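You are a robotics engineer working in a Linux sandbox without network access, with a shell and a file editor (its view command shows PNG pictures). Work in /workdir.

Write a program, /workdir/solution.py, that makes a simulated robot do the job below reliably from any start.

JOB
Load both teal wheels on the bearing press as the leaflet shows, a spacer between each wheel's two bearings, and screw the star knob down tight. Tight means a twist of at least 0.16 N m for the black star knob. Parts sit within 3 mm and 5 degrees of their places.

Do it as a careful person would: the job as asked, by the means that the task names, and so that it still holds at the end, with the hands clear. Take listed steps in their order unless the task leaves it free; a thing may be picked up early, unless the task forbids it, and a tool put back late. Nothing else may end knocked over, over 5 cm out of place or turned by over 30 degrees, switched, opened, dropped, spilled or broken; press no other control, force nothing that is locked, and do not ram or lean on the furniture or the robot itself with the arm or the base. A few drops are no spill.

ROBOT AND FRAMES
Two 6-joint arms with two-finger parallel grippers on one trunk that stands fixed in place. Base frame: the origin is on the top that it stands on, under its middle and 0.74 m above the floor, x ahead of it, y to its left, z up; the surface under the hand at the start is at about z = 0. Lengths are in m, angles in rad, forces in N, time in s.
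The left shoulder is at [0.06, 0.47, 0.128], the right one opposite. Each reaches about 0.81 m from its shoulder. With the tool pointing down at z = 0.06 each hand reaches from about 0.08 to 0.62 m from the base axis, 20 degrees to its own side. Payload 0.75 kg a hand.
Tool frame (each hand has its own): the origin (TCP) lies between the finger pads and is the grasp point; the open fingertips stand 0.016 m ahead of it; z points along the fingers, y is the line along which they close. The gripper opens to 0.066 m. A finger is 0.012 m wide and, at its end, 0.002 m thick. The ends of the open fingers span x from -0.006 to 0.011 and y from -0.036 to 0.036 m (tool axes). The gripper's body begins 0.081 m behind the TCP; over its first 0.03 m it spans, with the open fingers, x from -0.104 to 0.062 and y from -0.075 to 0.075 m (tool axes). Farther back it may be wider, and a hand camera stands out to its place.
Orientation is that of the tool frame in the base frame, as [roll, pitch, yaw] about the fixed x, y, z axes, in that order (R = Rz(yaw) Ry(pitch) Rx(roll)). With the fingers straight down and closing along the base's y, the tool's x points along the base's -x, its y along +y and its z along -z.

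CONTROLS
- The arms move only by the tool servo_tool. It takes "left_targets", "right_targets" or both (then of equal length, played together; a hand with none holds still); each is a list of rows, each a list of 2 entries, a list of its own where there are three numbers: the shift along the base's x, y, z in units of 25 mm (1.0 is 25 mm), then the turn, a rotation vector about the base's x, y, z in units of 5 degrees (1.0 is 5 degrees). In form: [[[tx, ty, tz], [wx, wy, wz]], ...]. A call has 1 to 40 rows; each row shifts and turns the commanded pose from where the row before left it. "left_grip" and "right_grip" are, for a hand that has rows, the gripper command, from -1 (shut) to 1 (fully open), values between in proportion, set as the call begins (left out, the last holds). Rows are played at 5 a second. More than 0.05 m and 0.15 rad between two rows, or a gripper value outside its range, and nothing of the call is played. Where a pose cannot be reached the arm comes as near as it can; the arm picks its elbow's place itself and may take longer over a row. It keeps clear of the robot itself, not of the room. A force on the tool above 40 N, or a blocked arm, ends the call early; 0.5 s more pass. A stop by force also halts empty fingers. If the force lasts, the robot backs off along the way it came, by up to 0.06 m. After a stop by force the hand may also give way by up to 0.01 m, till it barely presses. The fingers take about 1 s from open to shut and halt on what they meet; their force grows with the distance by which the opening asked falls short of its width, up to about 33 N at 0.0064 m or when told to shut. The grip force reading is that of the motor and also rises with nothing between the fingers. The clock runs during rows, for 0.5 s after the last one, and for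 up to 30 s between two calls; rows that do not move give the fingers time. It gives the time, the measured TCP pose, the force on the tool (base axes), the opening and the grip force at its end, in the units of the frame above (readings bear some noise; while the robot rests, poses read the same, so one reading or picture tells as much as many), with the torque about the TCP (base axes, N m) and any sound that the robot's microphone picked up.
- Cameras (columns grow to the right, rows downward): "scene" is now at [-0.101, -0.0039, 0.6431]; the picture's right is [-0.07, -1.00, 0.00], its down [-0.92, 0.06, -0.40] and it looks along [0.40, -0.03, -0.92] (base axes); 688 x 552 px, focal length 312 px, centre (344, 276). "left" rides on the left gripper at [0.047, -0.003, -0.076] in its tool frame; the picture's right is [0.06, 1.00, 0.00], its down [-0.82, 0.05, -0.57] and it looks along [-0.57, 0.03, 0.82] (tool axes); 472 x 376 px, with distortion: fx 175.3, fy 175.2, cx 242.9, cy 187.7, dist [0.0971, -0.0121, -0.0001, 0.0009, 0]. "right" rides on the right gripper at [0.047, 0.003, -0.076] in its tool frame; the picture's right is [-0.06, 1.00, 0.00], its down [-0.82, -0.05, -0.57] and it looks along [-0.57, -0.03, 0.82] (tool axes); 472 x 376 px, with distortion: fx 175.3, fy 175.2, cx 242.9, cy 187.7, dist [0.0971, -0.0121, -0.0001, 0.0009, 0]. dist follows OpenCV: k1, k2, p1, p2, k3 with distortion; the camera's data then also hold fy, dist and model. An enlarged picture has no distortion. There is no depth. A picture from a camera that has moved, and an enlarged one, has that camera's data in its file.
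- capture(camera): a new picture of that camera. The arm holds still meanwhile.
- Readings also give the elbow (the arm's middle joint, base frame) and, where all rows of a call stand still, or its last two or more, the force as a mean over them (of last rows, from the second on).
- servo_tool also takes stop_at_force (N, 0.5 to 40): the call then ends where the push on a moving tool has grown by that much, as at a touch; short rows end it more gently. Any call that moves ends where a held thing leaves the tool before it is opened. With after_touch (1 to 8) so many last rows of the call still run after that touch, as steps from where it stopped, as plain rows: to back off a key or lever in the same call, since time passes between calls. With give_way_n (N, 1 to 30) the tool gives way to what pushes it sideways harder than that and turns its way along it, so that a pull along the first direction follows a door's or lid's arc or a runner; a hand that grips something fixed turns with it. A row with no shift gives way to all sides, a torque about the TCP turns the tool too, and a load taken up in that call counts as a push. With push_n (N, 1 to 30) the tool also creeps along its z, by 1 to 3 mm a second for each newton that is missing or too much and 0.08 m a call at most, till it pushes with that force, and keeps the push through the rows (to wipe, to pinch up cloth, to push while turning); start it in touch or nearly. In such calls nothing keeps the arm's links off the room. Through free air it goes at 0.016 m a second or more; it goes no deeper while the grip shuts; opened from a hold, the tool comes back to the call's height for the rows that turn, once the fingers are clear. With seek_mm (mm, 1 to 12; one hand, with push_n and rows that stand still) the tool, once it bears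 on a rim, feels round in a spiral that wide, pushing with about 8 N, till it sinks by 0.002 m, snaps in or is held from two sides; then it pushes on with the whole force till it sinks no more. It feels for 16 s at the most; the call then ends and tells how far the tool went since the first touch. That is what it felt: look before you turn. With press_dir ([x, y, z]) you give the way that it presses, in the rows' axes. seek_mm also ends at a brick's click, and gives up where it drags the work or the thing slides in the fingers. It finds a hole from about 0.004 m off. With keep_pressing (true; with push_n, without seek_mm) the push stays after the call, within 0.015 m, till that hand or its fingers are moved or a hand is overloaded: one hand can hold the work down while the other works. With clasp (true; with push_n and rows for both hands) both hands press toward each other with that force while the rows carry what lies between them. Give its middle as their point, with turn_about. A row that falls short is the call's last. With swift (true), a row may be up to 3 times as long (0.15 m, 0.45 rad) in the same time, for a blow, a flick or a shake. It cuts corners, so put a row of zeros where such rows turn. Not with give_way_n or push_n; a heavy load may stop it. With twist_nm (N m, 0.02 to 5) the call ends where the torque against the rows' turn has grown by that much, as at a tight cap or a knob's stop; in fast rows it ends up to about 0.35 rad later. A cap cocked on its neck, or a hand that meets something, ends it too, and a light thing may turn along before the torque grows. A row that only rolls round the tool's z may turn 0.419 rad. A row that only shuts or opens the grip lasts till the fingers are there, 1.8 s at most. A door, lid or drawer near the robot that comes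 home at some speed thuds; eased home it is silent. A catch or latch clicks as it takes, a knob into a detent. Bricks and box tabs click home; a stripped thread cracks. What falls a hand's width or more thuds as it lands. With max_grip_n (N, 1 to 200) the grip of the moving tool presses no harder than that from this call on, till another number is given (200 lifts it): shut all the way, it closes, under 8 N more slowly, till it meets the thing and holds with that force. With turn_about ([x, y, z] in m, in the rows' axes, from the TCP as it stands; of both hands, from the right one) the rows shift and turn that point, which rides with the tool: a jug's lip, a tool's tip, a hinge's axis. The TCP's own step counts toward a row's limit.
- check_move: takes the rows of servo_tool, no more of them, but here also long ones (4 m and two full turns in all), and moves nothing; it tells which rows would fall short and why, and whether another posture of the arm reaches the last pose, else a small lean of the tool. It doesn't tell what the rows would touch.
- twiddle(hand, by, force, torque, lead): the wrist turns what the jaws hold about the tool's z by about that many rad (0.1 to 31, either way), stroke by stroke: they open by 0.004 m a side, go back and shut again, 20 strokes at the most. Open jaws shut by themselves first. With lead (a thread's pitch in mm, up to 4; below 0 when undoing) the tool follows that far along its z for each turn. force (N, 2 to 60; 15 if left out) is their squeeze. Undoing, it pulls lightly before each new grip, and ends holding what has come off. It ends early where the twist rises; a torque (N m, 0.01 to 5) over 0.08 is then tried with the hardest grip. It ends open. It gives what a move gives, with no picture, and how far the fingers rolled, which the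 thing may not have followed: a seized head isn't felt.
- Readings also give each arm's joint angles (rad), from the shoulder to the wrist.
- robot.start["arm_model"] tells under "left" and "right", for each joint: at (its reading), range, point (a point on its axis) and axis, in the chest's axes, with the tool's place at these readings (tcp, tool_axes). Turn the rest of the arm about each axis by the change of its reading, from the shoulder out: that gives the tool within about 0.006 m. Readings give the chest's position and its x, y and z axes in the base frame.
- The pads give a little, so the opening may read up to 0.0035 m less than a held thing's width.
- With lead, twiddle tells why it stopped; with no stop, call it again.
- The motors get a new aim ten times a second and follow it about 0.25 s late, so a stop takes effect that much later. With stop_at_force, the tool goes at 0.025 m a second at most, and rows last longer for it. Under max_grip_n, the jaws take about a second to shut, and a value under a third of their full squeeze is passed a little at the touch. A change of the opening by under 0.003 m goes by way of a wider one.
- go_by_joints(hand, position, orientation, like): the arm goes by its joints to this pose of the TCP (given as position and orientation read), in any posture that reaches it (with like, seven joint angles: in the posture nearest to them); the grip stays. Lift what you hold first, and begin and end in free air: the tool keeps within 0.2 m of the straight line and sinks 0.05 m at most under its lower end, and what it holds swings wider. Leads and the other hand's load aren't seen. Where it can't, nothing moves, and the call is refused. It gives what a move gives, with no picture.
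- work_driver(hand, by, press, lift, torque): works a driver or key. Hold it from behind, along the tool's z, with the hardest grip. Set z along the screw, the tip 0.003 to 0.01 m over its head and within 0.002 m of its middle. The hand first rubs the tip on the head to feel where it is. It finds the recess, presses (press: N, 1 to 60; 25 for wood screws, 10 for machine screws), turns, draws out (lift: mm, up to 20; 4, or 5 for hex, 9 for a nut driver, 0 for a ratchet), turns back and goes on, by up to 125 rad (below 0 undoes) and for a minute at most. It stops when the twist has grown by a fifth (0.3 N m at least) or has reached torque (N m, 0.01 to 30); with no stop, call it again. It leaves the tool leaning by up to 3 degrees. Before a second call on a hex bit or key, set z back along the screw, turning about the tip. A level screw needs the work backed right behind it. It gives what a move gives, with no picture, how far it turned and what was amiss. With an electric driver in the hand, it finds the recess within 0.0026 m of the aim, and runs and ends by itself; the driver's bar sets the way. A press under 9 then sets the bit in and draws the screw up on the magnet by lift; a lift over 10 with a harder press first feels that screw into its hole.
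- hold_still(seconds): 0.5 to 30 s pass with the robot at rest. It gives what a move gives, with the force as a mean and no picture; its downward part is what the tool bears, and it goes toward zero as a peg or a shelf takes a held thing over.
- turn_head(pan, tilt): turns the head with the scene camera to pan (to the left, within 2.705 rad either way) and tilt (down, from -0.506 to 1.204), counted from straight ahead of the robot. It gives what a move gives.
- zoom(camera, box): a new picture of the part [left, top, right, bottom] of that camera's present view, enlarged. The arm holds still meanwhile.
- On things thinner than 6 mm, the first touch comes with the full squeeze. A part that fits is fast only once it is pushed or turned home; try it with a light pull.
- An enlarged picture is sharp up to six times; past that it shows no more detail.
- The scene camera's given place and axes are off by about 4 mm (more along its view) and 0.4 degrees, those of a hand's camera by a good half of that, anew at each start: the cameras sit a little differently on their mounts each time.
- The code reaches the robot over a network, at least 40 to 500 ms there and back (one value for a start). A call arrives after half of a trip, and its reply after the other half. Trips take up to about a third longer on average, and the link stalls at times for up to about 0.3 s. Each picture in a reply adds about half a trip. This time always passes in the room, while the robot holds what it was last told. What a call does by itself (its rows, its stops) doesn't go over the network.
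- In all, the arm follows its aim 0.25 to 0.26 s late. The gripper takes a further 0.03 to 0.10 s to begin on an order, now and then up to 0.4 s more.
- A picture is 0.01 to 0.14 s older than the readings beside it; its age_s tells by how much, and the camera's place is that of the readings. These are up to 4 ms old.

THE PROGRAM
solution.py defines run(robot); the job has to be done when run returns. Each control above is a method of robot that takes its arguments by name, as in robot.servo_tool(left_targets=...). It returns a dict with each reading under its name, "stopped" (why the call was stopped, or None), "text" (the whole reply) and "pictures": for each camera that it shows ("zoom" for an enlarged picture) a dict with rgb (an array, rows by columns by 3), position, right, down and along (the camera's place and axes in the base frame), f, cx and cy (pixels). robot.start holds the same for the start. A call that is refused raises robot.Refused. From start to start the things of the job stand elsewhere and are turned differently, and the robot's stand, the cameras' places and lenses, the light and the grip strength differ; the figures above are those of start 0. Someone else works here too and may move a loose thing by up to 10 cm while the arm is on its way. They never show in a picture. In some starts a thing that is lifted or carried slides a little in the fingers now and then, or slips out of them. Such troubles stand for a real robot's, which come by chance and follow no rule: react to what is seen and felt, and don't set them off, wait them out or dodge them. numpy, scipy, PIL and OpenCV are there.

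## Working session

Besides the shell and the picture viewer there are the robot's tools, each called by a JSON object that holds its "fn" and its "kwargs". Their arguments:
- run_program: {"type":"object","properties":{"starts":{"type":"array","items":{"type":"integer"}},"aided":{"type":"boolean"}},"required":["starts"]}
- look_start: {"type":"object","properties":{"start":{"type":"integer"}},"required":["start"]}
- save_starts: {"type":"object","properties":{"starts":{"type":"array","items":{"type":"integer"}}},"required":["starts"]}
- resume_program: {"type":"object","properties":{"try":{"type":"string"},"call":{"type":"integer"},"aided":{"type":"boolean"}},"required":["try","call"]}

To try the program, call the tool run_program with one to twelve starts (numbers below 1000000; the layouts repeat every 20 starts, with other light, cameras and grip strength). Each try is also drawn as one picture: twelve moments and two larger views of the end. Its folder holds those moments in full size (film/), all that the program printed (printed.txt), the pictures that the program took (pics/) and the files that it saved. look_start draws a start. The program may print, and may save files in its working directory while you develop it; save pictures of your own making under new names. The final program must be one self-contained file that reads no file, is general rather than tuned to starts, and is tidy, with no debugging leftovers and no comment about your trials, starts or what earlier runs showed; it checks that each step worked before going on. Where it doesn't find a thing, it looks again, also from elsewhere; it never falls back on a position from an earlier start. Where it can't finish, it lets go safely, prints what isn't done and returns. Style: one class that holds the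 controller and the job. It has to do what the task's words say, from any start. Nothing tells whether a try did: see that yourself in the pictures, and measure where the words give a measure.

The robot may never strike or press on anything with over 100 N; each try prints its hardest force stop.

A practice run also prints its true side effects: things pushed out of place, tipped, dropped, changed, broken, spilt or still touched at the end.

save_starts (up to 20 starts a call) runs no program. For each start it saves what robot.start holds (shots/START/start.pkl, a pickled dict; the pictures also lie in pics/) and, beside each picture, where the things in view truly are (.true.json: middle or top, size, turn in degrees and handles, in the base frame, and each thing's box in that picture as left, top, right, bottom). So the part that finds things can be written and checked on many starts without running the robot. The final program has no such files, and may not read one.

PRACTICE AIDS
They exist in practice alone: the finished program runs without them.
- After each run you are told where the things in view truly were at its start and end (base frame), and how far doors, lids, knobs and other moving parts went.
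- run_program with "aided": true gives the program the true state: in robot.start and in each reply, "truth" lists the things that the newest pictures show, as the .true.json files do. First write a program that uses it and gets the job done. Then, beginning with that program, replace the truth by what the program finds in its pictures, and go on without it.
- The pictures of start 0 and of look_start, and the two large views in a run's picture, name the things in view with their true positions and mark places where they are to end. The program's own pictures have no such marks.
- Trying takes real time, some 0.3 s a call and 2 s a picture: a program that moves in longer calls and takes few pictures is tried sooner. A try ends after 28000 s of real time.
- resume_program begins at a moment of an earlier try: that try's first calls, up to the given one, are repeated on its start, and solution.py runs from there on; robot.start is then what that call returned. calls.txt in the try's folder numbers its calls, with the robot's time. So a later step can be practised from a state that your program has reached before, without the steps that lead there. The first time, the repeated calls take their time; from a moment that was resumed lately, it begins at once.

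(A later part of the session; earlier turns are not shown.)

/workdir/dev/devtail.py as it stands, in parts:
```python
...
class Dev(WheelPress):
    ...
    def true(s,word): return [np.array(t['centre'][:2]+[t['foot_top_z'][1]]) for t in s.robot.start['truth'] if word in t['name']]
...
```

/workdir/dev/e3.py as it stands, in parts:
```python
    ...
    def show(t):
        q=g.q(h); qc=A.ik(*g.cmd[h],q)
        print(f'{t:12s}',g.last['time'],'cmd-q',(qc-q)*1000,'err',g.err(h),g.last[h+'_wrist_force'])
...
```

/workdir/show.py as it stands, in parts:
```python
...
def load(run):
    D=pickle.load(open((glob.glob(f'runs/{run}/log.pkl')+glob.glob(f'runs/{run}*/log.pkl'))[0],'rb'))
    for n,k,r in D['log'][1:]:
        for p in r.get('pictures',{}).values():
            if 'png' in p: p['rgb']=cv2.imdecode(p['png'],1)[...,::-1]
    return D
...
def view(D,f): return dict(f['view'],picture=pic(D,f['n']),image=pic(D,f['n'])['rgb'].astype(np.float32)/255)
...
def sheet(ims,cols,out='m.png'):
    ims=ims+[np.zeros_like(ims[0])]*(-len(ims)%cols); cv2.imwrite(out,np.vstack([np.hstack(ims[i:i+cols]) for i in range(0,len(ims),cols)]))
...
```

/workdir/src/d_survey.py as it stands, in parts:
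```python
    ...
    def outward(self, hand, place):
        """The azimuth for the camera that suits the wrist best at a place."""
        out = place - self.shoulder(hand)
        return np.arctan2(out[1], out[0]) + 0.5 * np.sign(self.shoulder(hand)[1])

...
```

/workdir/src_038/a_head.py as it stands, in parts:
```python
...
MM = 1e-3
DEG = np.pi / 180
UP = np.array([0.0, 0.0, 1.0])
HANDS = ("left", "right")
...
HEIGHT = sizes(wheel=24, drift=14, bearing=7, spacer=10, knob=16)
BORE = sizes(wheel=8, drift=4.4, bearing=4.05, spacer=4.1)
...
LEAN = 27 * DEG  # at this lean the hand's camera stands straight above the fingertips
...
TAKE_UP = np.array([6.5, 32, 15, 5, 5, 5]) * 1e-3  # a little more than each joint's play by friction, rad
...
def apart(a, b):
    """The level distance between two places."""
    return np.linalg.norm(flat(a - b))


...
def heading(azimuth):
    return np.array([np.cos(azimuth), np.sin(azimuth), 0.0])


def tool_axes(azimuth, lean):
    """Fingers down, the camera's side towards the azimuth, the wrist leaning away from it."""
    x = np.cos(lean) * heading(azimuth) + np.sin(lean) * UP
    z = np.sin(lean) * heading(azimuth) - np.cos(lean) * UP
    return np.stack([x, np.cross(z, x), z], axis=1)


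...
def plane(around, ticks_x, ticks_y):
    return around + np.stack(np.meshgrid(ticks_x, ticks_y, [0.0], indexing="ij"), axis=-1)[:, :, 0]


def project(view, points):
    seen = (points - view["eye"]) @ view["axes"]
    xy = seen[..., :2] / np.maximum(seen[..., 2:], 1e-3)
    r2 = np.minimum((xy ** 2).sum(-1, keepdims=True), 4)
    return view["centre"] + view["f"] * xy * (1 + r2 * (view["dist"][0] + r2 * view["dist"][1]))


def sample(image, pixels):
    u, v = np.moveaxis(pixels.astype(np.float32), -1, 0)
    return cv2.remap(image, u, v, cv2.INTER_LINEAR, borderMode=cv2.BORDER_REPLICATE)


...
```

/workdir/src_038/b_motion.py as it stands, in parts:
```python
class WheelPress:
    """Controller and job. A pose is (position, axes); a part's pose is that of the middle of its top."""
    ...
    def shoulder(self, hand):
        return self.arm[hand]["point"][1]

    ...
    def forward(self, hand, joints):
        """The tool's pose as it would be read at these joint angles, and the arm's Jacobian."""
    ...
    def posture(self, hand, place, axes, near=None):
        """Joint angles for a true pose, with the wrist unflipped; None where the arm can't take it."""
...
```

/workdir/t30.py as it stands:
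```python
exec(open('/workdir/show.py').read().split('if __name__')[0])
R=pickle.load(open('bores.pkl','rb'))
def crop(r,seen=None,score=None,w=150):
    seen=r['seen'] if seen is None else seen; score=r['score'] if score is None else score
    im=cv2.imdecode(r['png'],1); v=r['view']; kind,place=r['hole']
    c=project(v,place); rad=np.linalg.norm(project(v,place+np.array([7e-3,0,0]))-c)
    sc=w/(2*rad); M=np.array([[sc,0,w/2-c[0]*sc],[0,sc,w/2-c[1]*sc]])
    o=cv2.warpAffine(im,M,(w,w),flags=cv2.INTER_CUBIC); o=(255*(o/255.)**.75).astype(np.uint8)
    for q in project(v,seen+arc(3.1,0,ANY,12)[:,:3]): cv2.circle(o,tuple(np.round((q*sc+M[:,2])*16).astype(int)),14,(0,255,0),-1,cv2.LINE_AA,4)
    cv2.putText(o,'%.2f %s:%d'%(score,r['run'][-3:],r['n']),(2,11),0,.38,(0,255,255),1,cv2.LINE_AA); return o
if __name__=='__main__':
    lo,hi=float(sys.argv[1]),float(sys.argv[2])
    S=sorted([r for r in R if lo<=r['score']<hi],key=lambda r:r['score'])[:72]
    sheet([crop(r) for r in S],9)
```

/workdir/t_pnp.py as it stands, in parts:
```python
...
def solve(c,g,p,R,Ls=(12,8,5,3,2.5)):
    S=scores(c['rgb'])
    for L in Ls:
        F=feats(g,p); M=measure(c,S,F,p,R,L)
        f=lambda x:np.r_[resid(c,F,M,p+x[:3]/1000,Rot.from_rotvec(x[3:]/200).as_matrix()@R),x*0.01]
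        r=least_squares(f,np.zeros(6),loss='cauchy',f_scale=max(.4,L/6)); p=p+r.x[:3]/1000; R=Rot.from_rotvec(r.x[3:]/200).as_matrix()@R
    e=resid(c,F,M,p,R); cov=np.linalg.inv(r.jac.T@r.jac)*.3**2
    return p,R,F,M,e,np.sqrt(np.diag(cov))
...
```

View /workdir/m.png

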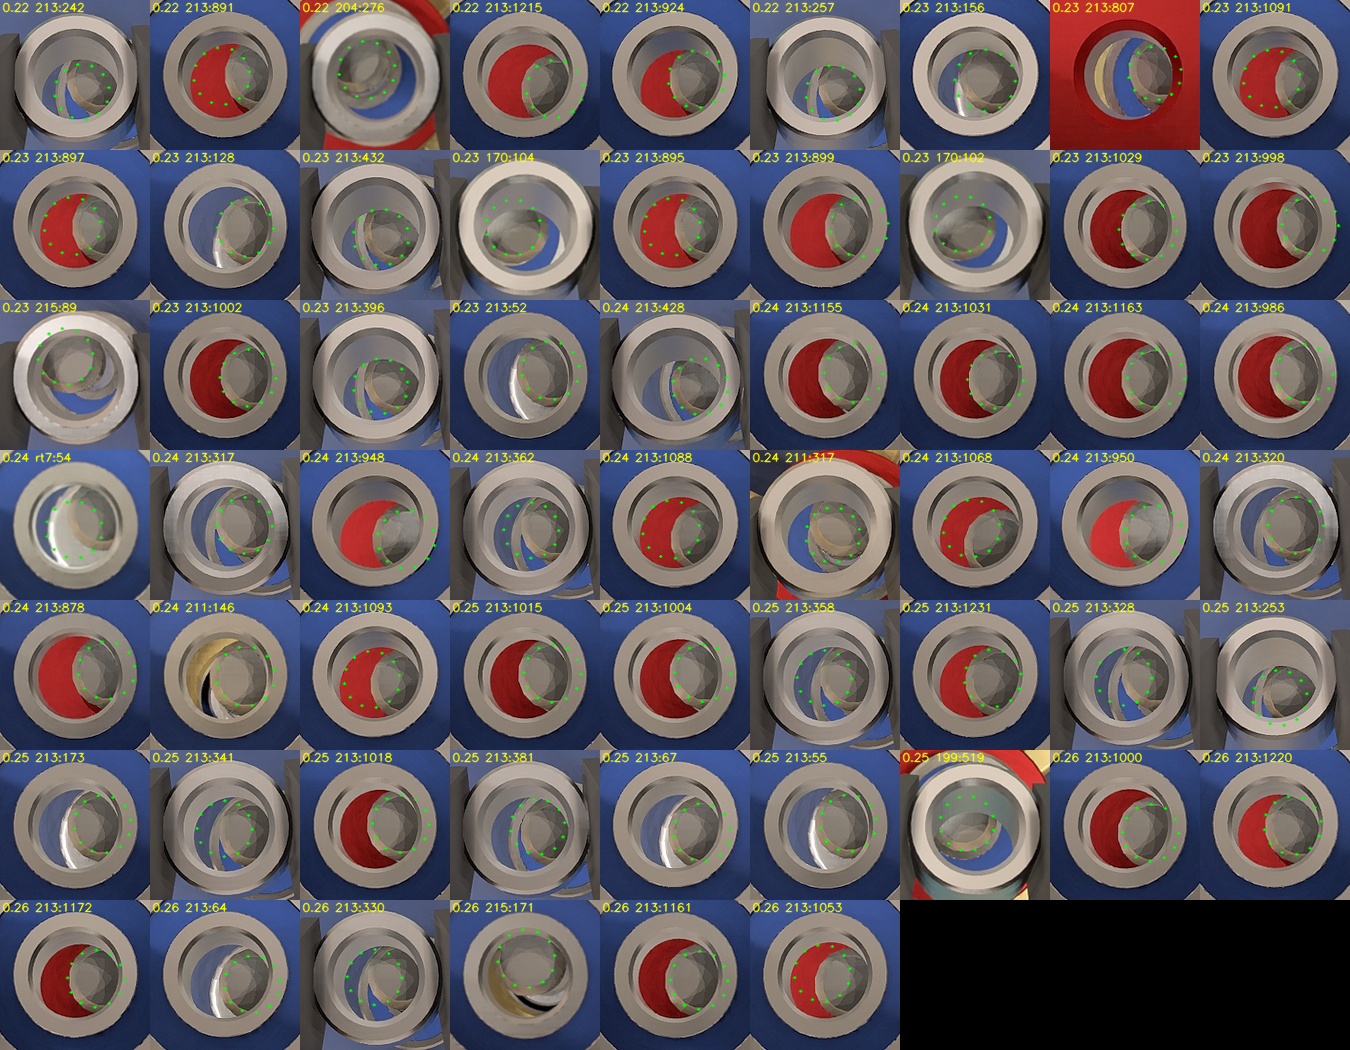

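```bash
cd /workdir && cat > t32.py <<'E'
exec(open('/workdir/t30.py').read().split("if __name__=='__main__':\n    lo")[0])
def ft(view,guess,span,hole,margin=0.35,k=16):
        cell, pad = 0.1 * MM, 50
        half = int(span / cell) + pad
        ticks = np.arange(-half, half + 1) * cell
        grid = plane(guess, ticks, ticks)
        top = np.log(sample(view["image"], project(view, grid)) + 0.15).transpose(2, 0, 1).copy()
        clear = np.ones(grid.shape[:2], np.float32)
        sight = view["eye"] - guess
        kind, place = hole
        for middle in (place, place - HEIGHT[kind] * UP):
                passing = grid + (view["eye"] - grid) * (middle - guess)[2] / sight[2]
                clear *= np.linalg.norm(passing - middle, axis=-1) < BORE[kind] - margin * MM
        gx, gy = (ndimage.gaussian_filter(top, (0, 1, 1), order=order) for order in ((0, 1, 0), (0, 0, 1)))
        score = 0; shown=0
        for a in np.arange(40) * np.pi / 20:
            x, y = heading(a)[:2].astype(np.float32)
            across, along = x * gx + y * gy, x * gy - y * gx
            skew = 1.5 * np.abs(along).max(0)
            for radius, depth, step in ((3.1 * MM, 0, -across), (3.9 * MM, 2 * MM, across)):
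                edge = np.maximum(step.max(0), -0.5 * step.min(0))
                edge = np.tanh(np.maximum(edge - skew, 0) / 0.036) * clear
                spot = radius * heading(a) * (1 - depth / sight[2]) + sight * depth / sight[2]
                i, j = np.clip(pad + np.round(spot[:2] / cell).astype(int), 0, 2 * pad)
                score = score + edge[i:i + len(ticks) - 2 * pad, j:j + len(ticks) - 2 * pad]
                shown = shown + clear[i:i + len(ticks) - 2 * pad, j:j + len(ticks) - 2 * pad]
        score=score/(shown*(80-k)/80+k)
        i, j = np.unravel_index(score.argmax(), score.shape)
        return grid[i + pad, j + pad], score[i, j]
margin,k=float(sys.argv[1]),float(sys.argv[2]); out=[]
for r in R:
    v=dict(r['view'],image=cv2.imdecode(r['png'],1)[...,::-1].astype(np.float32)/255)
    seen,s=ft(v,r['guess'],r['span'],r['hole'],margin,k); r['new']=(seen,s); r['d']=np.linalg.norm(seen-r['seen'])*1000
print('changed',sum(r['d']>.5 for r in R),'of',len(R),'among old>.3',sum(r['d']>.5 and r['score']>.3 for r in R))
print(np.histogram([r['new'][1] for r in R],np.arange(0,1,.05))[0])
S=sorted([r for r in R if r['d']>.5],key=lambda r:-r['new'][1])[:72]
sheet([crop(r,*r['new']) for r in S],9)
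S=sorted([r for r in R if r['d']<=.5],key=lambda r:r['new'][1])[:72]
sheet([crop(r,*r['new']) for r in S],9,'m1.png')
E
python3 t32.py 0.35 20
```

```text
changed 125 of 537 among old>.3 49
[ 0  0  4  5  9 17 45 81 84 68 59 46 44 26 24 15  6  4  0]
```

View /workdir/m.png

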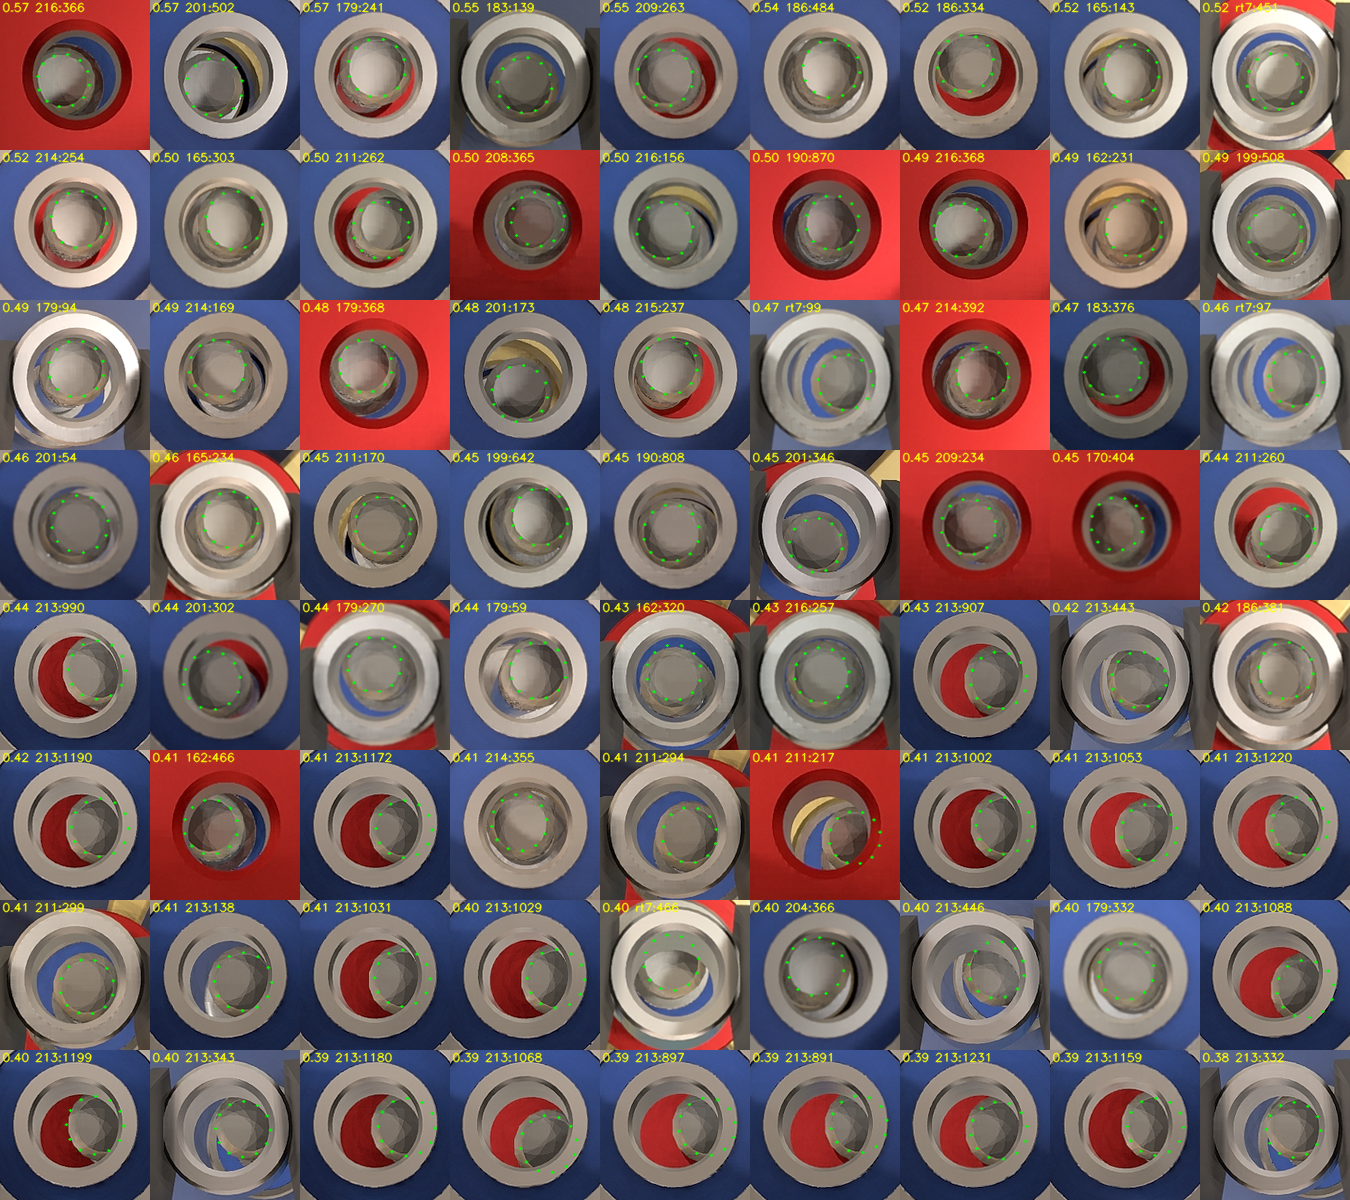

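View /workdir/m1.png

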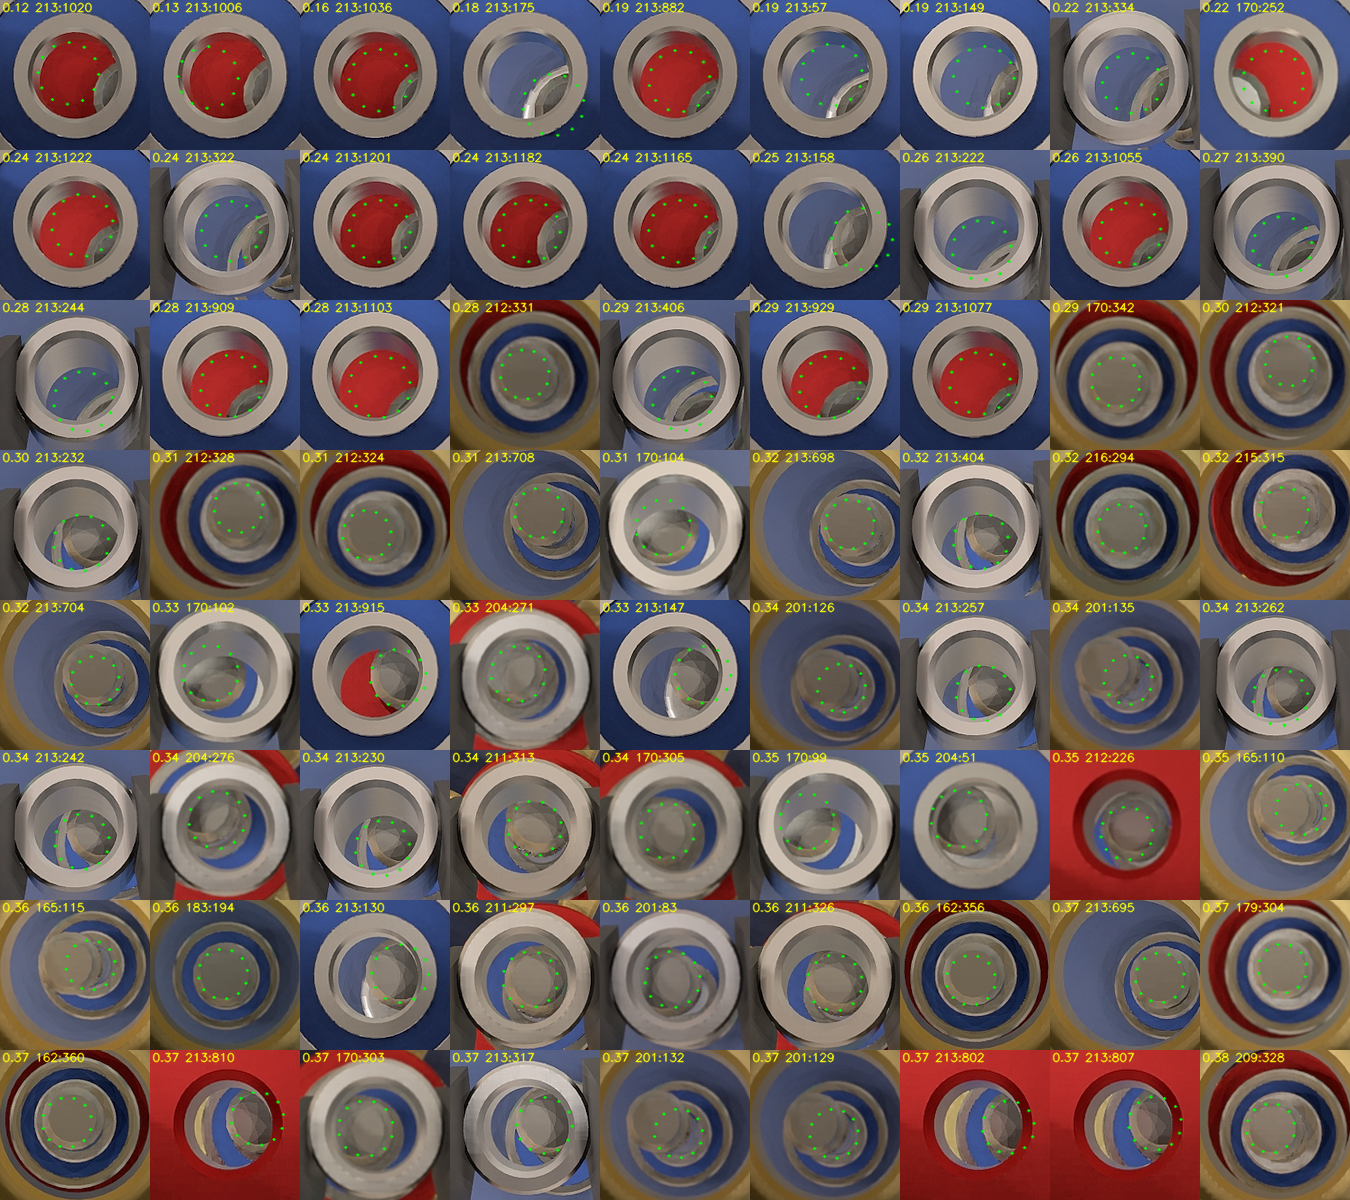

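```bash
cd /workdir && cat > t33.py <<'E'
exec(open('/workdir/show.py').read().split('if __name__')[0])
np.set_printoptions(precision=2,suppress=True,linewidth=200)
class Rb: pass
r=Rb(); r.start=pickle.load(open('shots/16/start.pkl','rb')); g=WheelPress(r)
print(g.arm['right']['range'])
for lean in (0,LEAN):
  for d in np.arange(.44,.64,.01):
    h='right'; tip=g.shoulder(h)*[1,1,0]+d*heading(1.2)
    ax=tool_axes(g.outward(h,tip),lean); o=[]
    for z in (.157,.19,.2):
        q=g.posture(h,tip+z*UP,ax)
        if q is None: o.append('--'); continue
        J=g.forward(h,q)[2]; de=np.linalg.solve(J,[0,0,-1,0,0,0]); back=TAKE_UP*np.where(de>-.2,1,-1)
        o.append('elbow %.2f desc %.1f dip %.1f'%(q[2],de[1],(J@back)[2]*1000))
    print('%.0f %.2f'%(lean/DEG,d),' | '.join(o))
import json
for n in range(20):
    T=json.load(open(glob.glob(f'shots/{n}/**/*scene*.true.json',recursive=True)[0])); T=T if isinstance(T,list) else T['things']
    p=np.array([t for t in T if t['name']=='bearing press'][0]['centre'])
    print(n,p[:2],'%.3f %.3f'%tuple(apart(p,g.shoulder(h)) for h in HANDS))
E
python3 t33.py
```

```text
[[-3.05  3.05]
 [-1.82  1.22]
 [ 0.03  3.11]
 [-3.05  3.05]
 [-1.83  2.2 ]
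 [-3.05  3.05]]
0 0.44 elbow 1.42 desc 0.5 dip -18.5 | elbow 1.33 desc 0.1 dip -18.6 | elbow 1.29 desc 0.0 dip -18.6
0 0.45 elbow 1.37 desc 0.4 dip -18.9 | elbow 1.27 desc 0.1 dip -18.9 | elbow 1.24 desc -0.1 dip -18.9
0 0.46 elbow 1.31 desc 0.4 dip -19.2 | elbow 1.21 desc -0.0 dip -19.2 | elbow 1.18 desc -0.1 dip -19.2
0 0.47 elbow 1.26 desc 0.3 dip -19.5 | elbow 1.15 desc -0.1 dip -19.5 | elbow 1.12 desc -0.2 dip 10.5
0 0.48 elbow 1.20 desc 0.2 dip -19.9 | elbow 1.09 desc -0.2 dip 10.9 | elbow 1.05 desc -0.4 dip 10.9
0 0.49 elbow 1.13 desc 0.1 dip -20.2 | elbow 1.02 desc -0.3 dip 11.2 | elbow 0.98 desc -0.5 dip 11.2
0 0.50 elbow 1.06 desc 0.0 dip -20.5 | elbow 0.94 desc -0.5 dip 11.5 | elbow 0.90 desc -0.7 dip 11.5
0 0.51 elbow 0.99 desc -0.1 dip -20.8 | elbow 0.86 desc -0.7 dip 11.9 | elbow 0.81 desc -1.0 dip 11.9
0 0.52 elbow 0.91 desc -0.3 dip 12.1 | elbow 0.76 desc -1.1 dip 12.2 | elbow 0.70 desc -1.5 dip 12.3
0 0.53 elbow 0.81 desc -0.5 dip 12.5 | elbow 0.64 desc -1.8 dip 12.6 | elbow 0.57 desc -2.5 dip 12.6
0 0.54 elbow 0.71 desc -1.0 dip 12.8 | elbow 0.48 desc -3.6 dip 13.0 | elbow 0.34 desc -9.1 dip 13.1
0 0.55 elbow 0.57 desc -1.9 dip 13.2 | -- | --
0 0.56 elbow 0.31 desc -8.9 dip 13.7 | -- | --
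0 0.57 -- | -- | --
0 0.58 -- | -- | --
0 0.59 -- | -- | --
0 0.60 -- | -- | --
0 0.61 -- | -- | --
0 0.62 -- | -- | --
0 0.63 -- | -- | --
27 0.44 elbow 1.82 desc 1.0 dip -18.8 | elbow 1.74 desc 0.6 dip -18.9 | elbow 1.71 desc 0.5 dip -18.9
27 0.45 elbow 1.78 desc 0.9 dip -19.1 | elbow 1.70 desc 0.6 dip -19.2 | elbow 1.67 desc 0.5 dip -19.3
27 0.46 elbow 1.74 desc 0.9 dip -19.5 | elbow 1.65 desc 0.6 dip -19.6 | elbow 1.63 desc 0.5 dip -19.6
27 0.47 elbow 1.69 desc 0.9 dip -19.8 | elbow 1.61 desc 0.6 dip -19.9 | elbow 1.59 desc 0.5 dip -19.9
27 0.48 elbow 1.65 desc 0.8 dip -20.2 | elbow 1.57 desc 0.5 dip -20.2 | elbow 1.54 desc 0.4 dip -20.2
27 0.49 elbow 1.61 desc 0.8 dip -20.5 | elbow 1.52 desc 0.5 dip -20.6 | elbow 1.50 desc 0.4 dip -20.6
27 0.50 elbow 1.56 desc 0.8 dip -20.8 | elbow 1.48 desc 0.4 dip -20.9 | elbow 1.45 desc 0.3 dip -20.9
27 0.51 elbow 1.51 desc 0.7 dip -21.2 | elbow 1.43 desc 0.4 dip -21.2 | elbow 1.40 desc 0.3 dip -21.2
27 0.52 elbow 1.46 desc 0.7 dip -21.5 | elbow 1.38 desc 0.4 dip -21.6 | elbow 1.35 desc 0.2 dip -21.6
27 0.53 elbow 1.41 desc 0.6 dip -21.8 | elbow 1.32 desc 0.3 dip -21.9 | elbow 1.29 desc 0.2 dip -21.9
27 0.54 elbow 1.36 desc 0.6 dip -22.2 | elbow 1.27 desc 0.2 dip -22.2 | elbow 1.24 desc 0.1 dip -22.2
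27 0.55 elbow 1.30 desc 0.5 dip -22.5 | elbow 1.21 desc 0.2 dip -22.5 | elbow 1.18 desc 0.0 dip -22.5
27 0.56 elbow 1.24 desc 0.5 dip -22.8 | elbow 1.15 desc 0.1 dip -22.9 | elbow 1.11 desc -0.1 dip -22.9
27 0.57 elbow 1.18 desc 0.4 dip -23.2 | elbow 1.08 desc -0.0 dip -23.2 | elbow 1.05 desc -0.2 dip -23.2
27 0.58 elbow 1.11 desc 0.3 dip -23.5 | elbow 1.01 desc -0.2 dip -23.5 | elbow 0.97 desc -0.3 dip 13.5
27 0.59 elbow 1.04 desc 0.2 dip -23.8 | elbow 0.93 desc -0.3 dip 13.8 | elbow 0.89 desc -0.5 dip 13.8
27 0.60 elbow 0.96 desc 0.1 dip -24.2 | elbow 0.84 desc -0.6 dip 14.1 | elbow 0.80 desc -0.8 dip 14.2
27 0.61 elbow 0.88 desc -0.1 dip -24.5 | elbow 0.74 desc -0.9 dip 14.5 | elbow 0.68 desc -1.3 dip 14.5
27 0.62 elbow 0.78 desc -0.4 dip 14.8 | elbow 0.61 desc -1.7 dip 14.9 | elbow 0.54 desc -2.5 dip 14.4
27 0.63 elbow 0.66 desc -0.9 dip 15.1 | elbow 0.42 desc -4.2 dip 14.8 | elbow 0.17 desc 53.2 dip -15.0
0 [ 0.25 -0.02] 0.526 0.489
1 [ 0.24 -0.01] 0.510 0.495
2 [0.32 0.04] 0.503 0.569
3 [ 0.25 -0.02] 0.526 0.489
4 [ 0.25 -0.02] 0.526 0.489
5 [ 0.25 -0.02] 0.526 0.489
6 [ 0.24 -0.02] 0.517 0.487
7 [ 0.3  -0.01] 0.538 0.515
8 [0.25 0.01] 0.494 0.517
9 [0.28 0.  ] 0.514 0.521
10 [0.3  0.03] 0.502 0.555
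11 [0.29 0.01] 0.511 0.536
12 [0.24 0.  ] 0.501 0.508
13 [ 0.25 -0.02] 0.526 0.489
14 [0.24 0.  ] 0.498 0.506
15 [0.24 0.01] 0.489 0.517
16 [0.25 0.03] 0.480 0.535
17 [0.3  0.01] 0.517 0.536
18 [ 0.24 -0.01] 0.514 0.494
19 [0.29 0.03] 0.498 0.549
```

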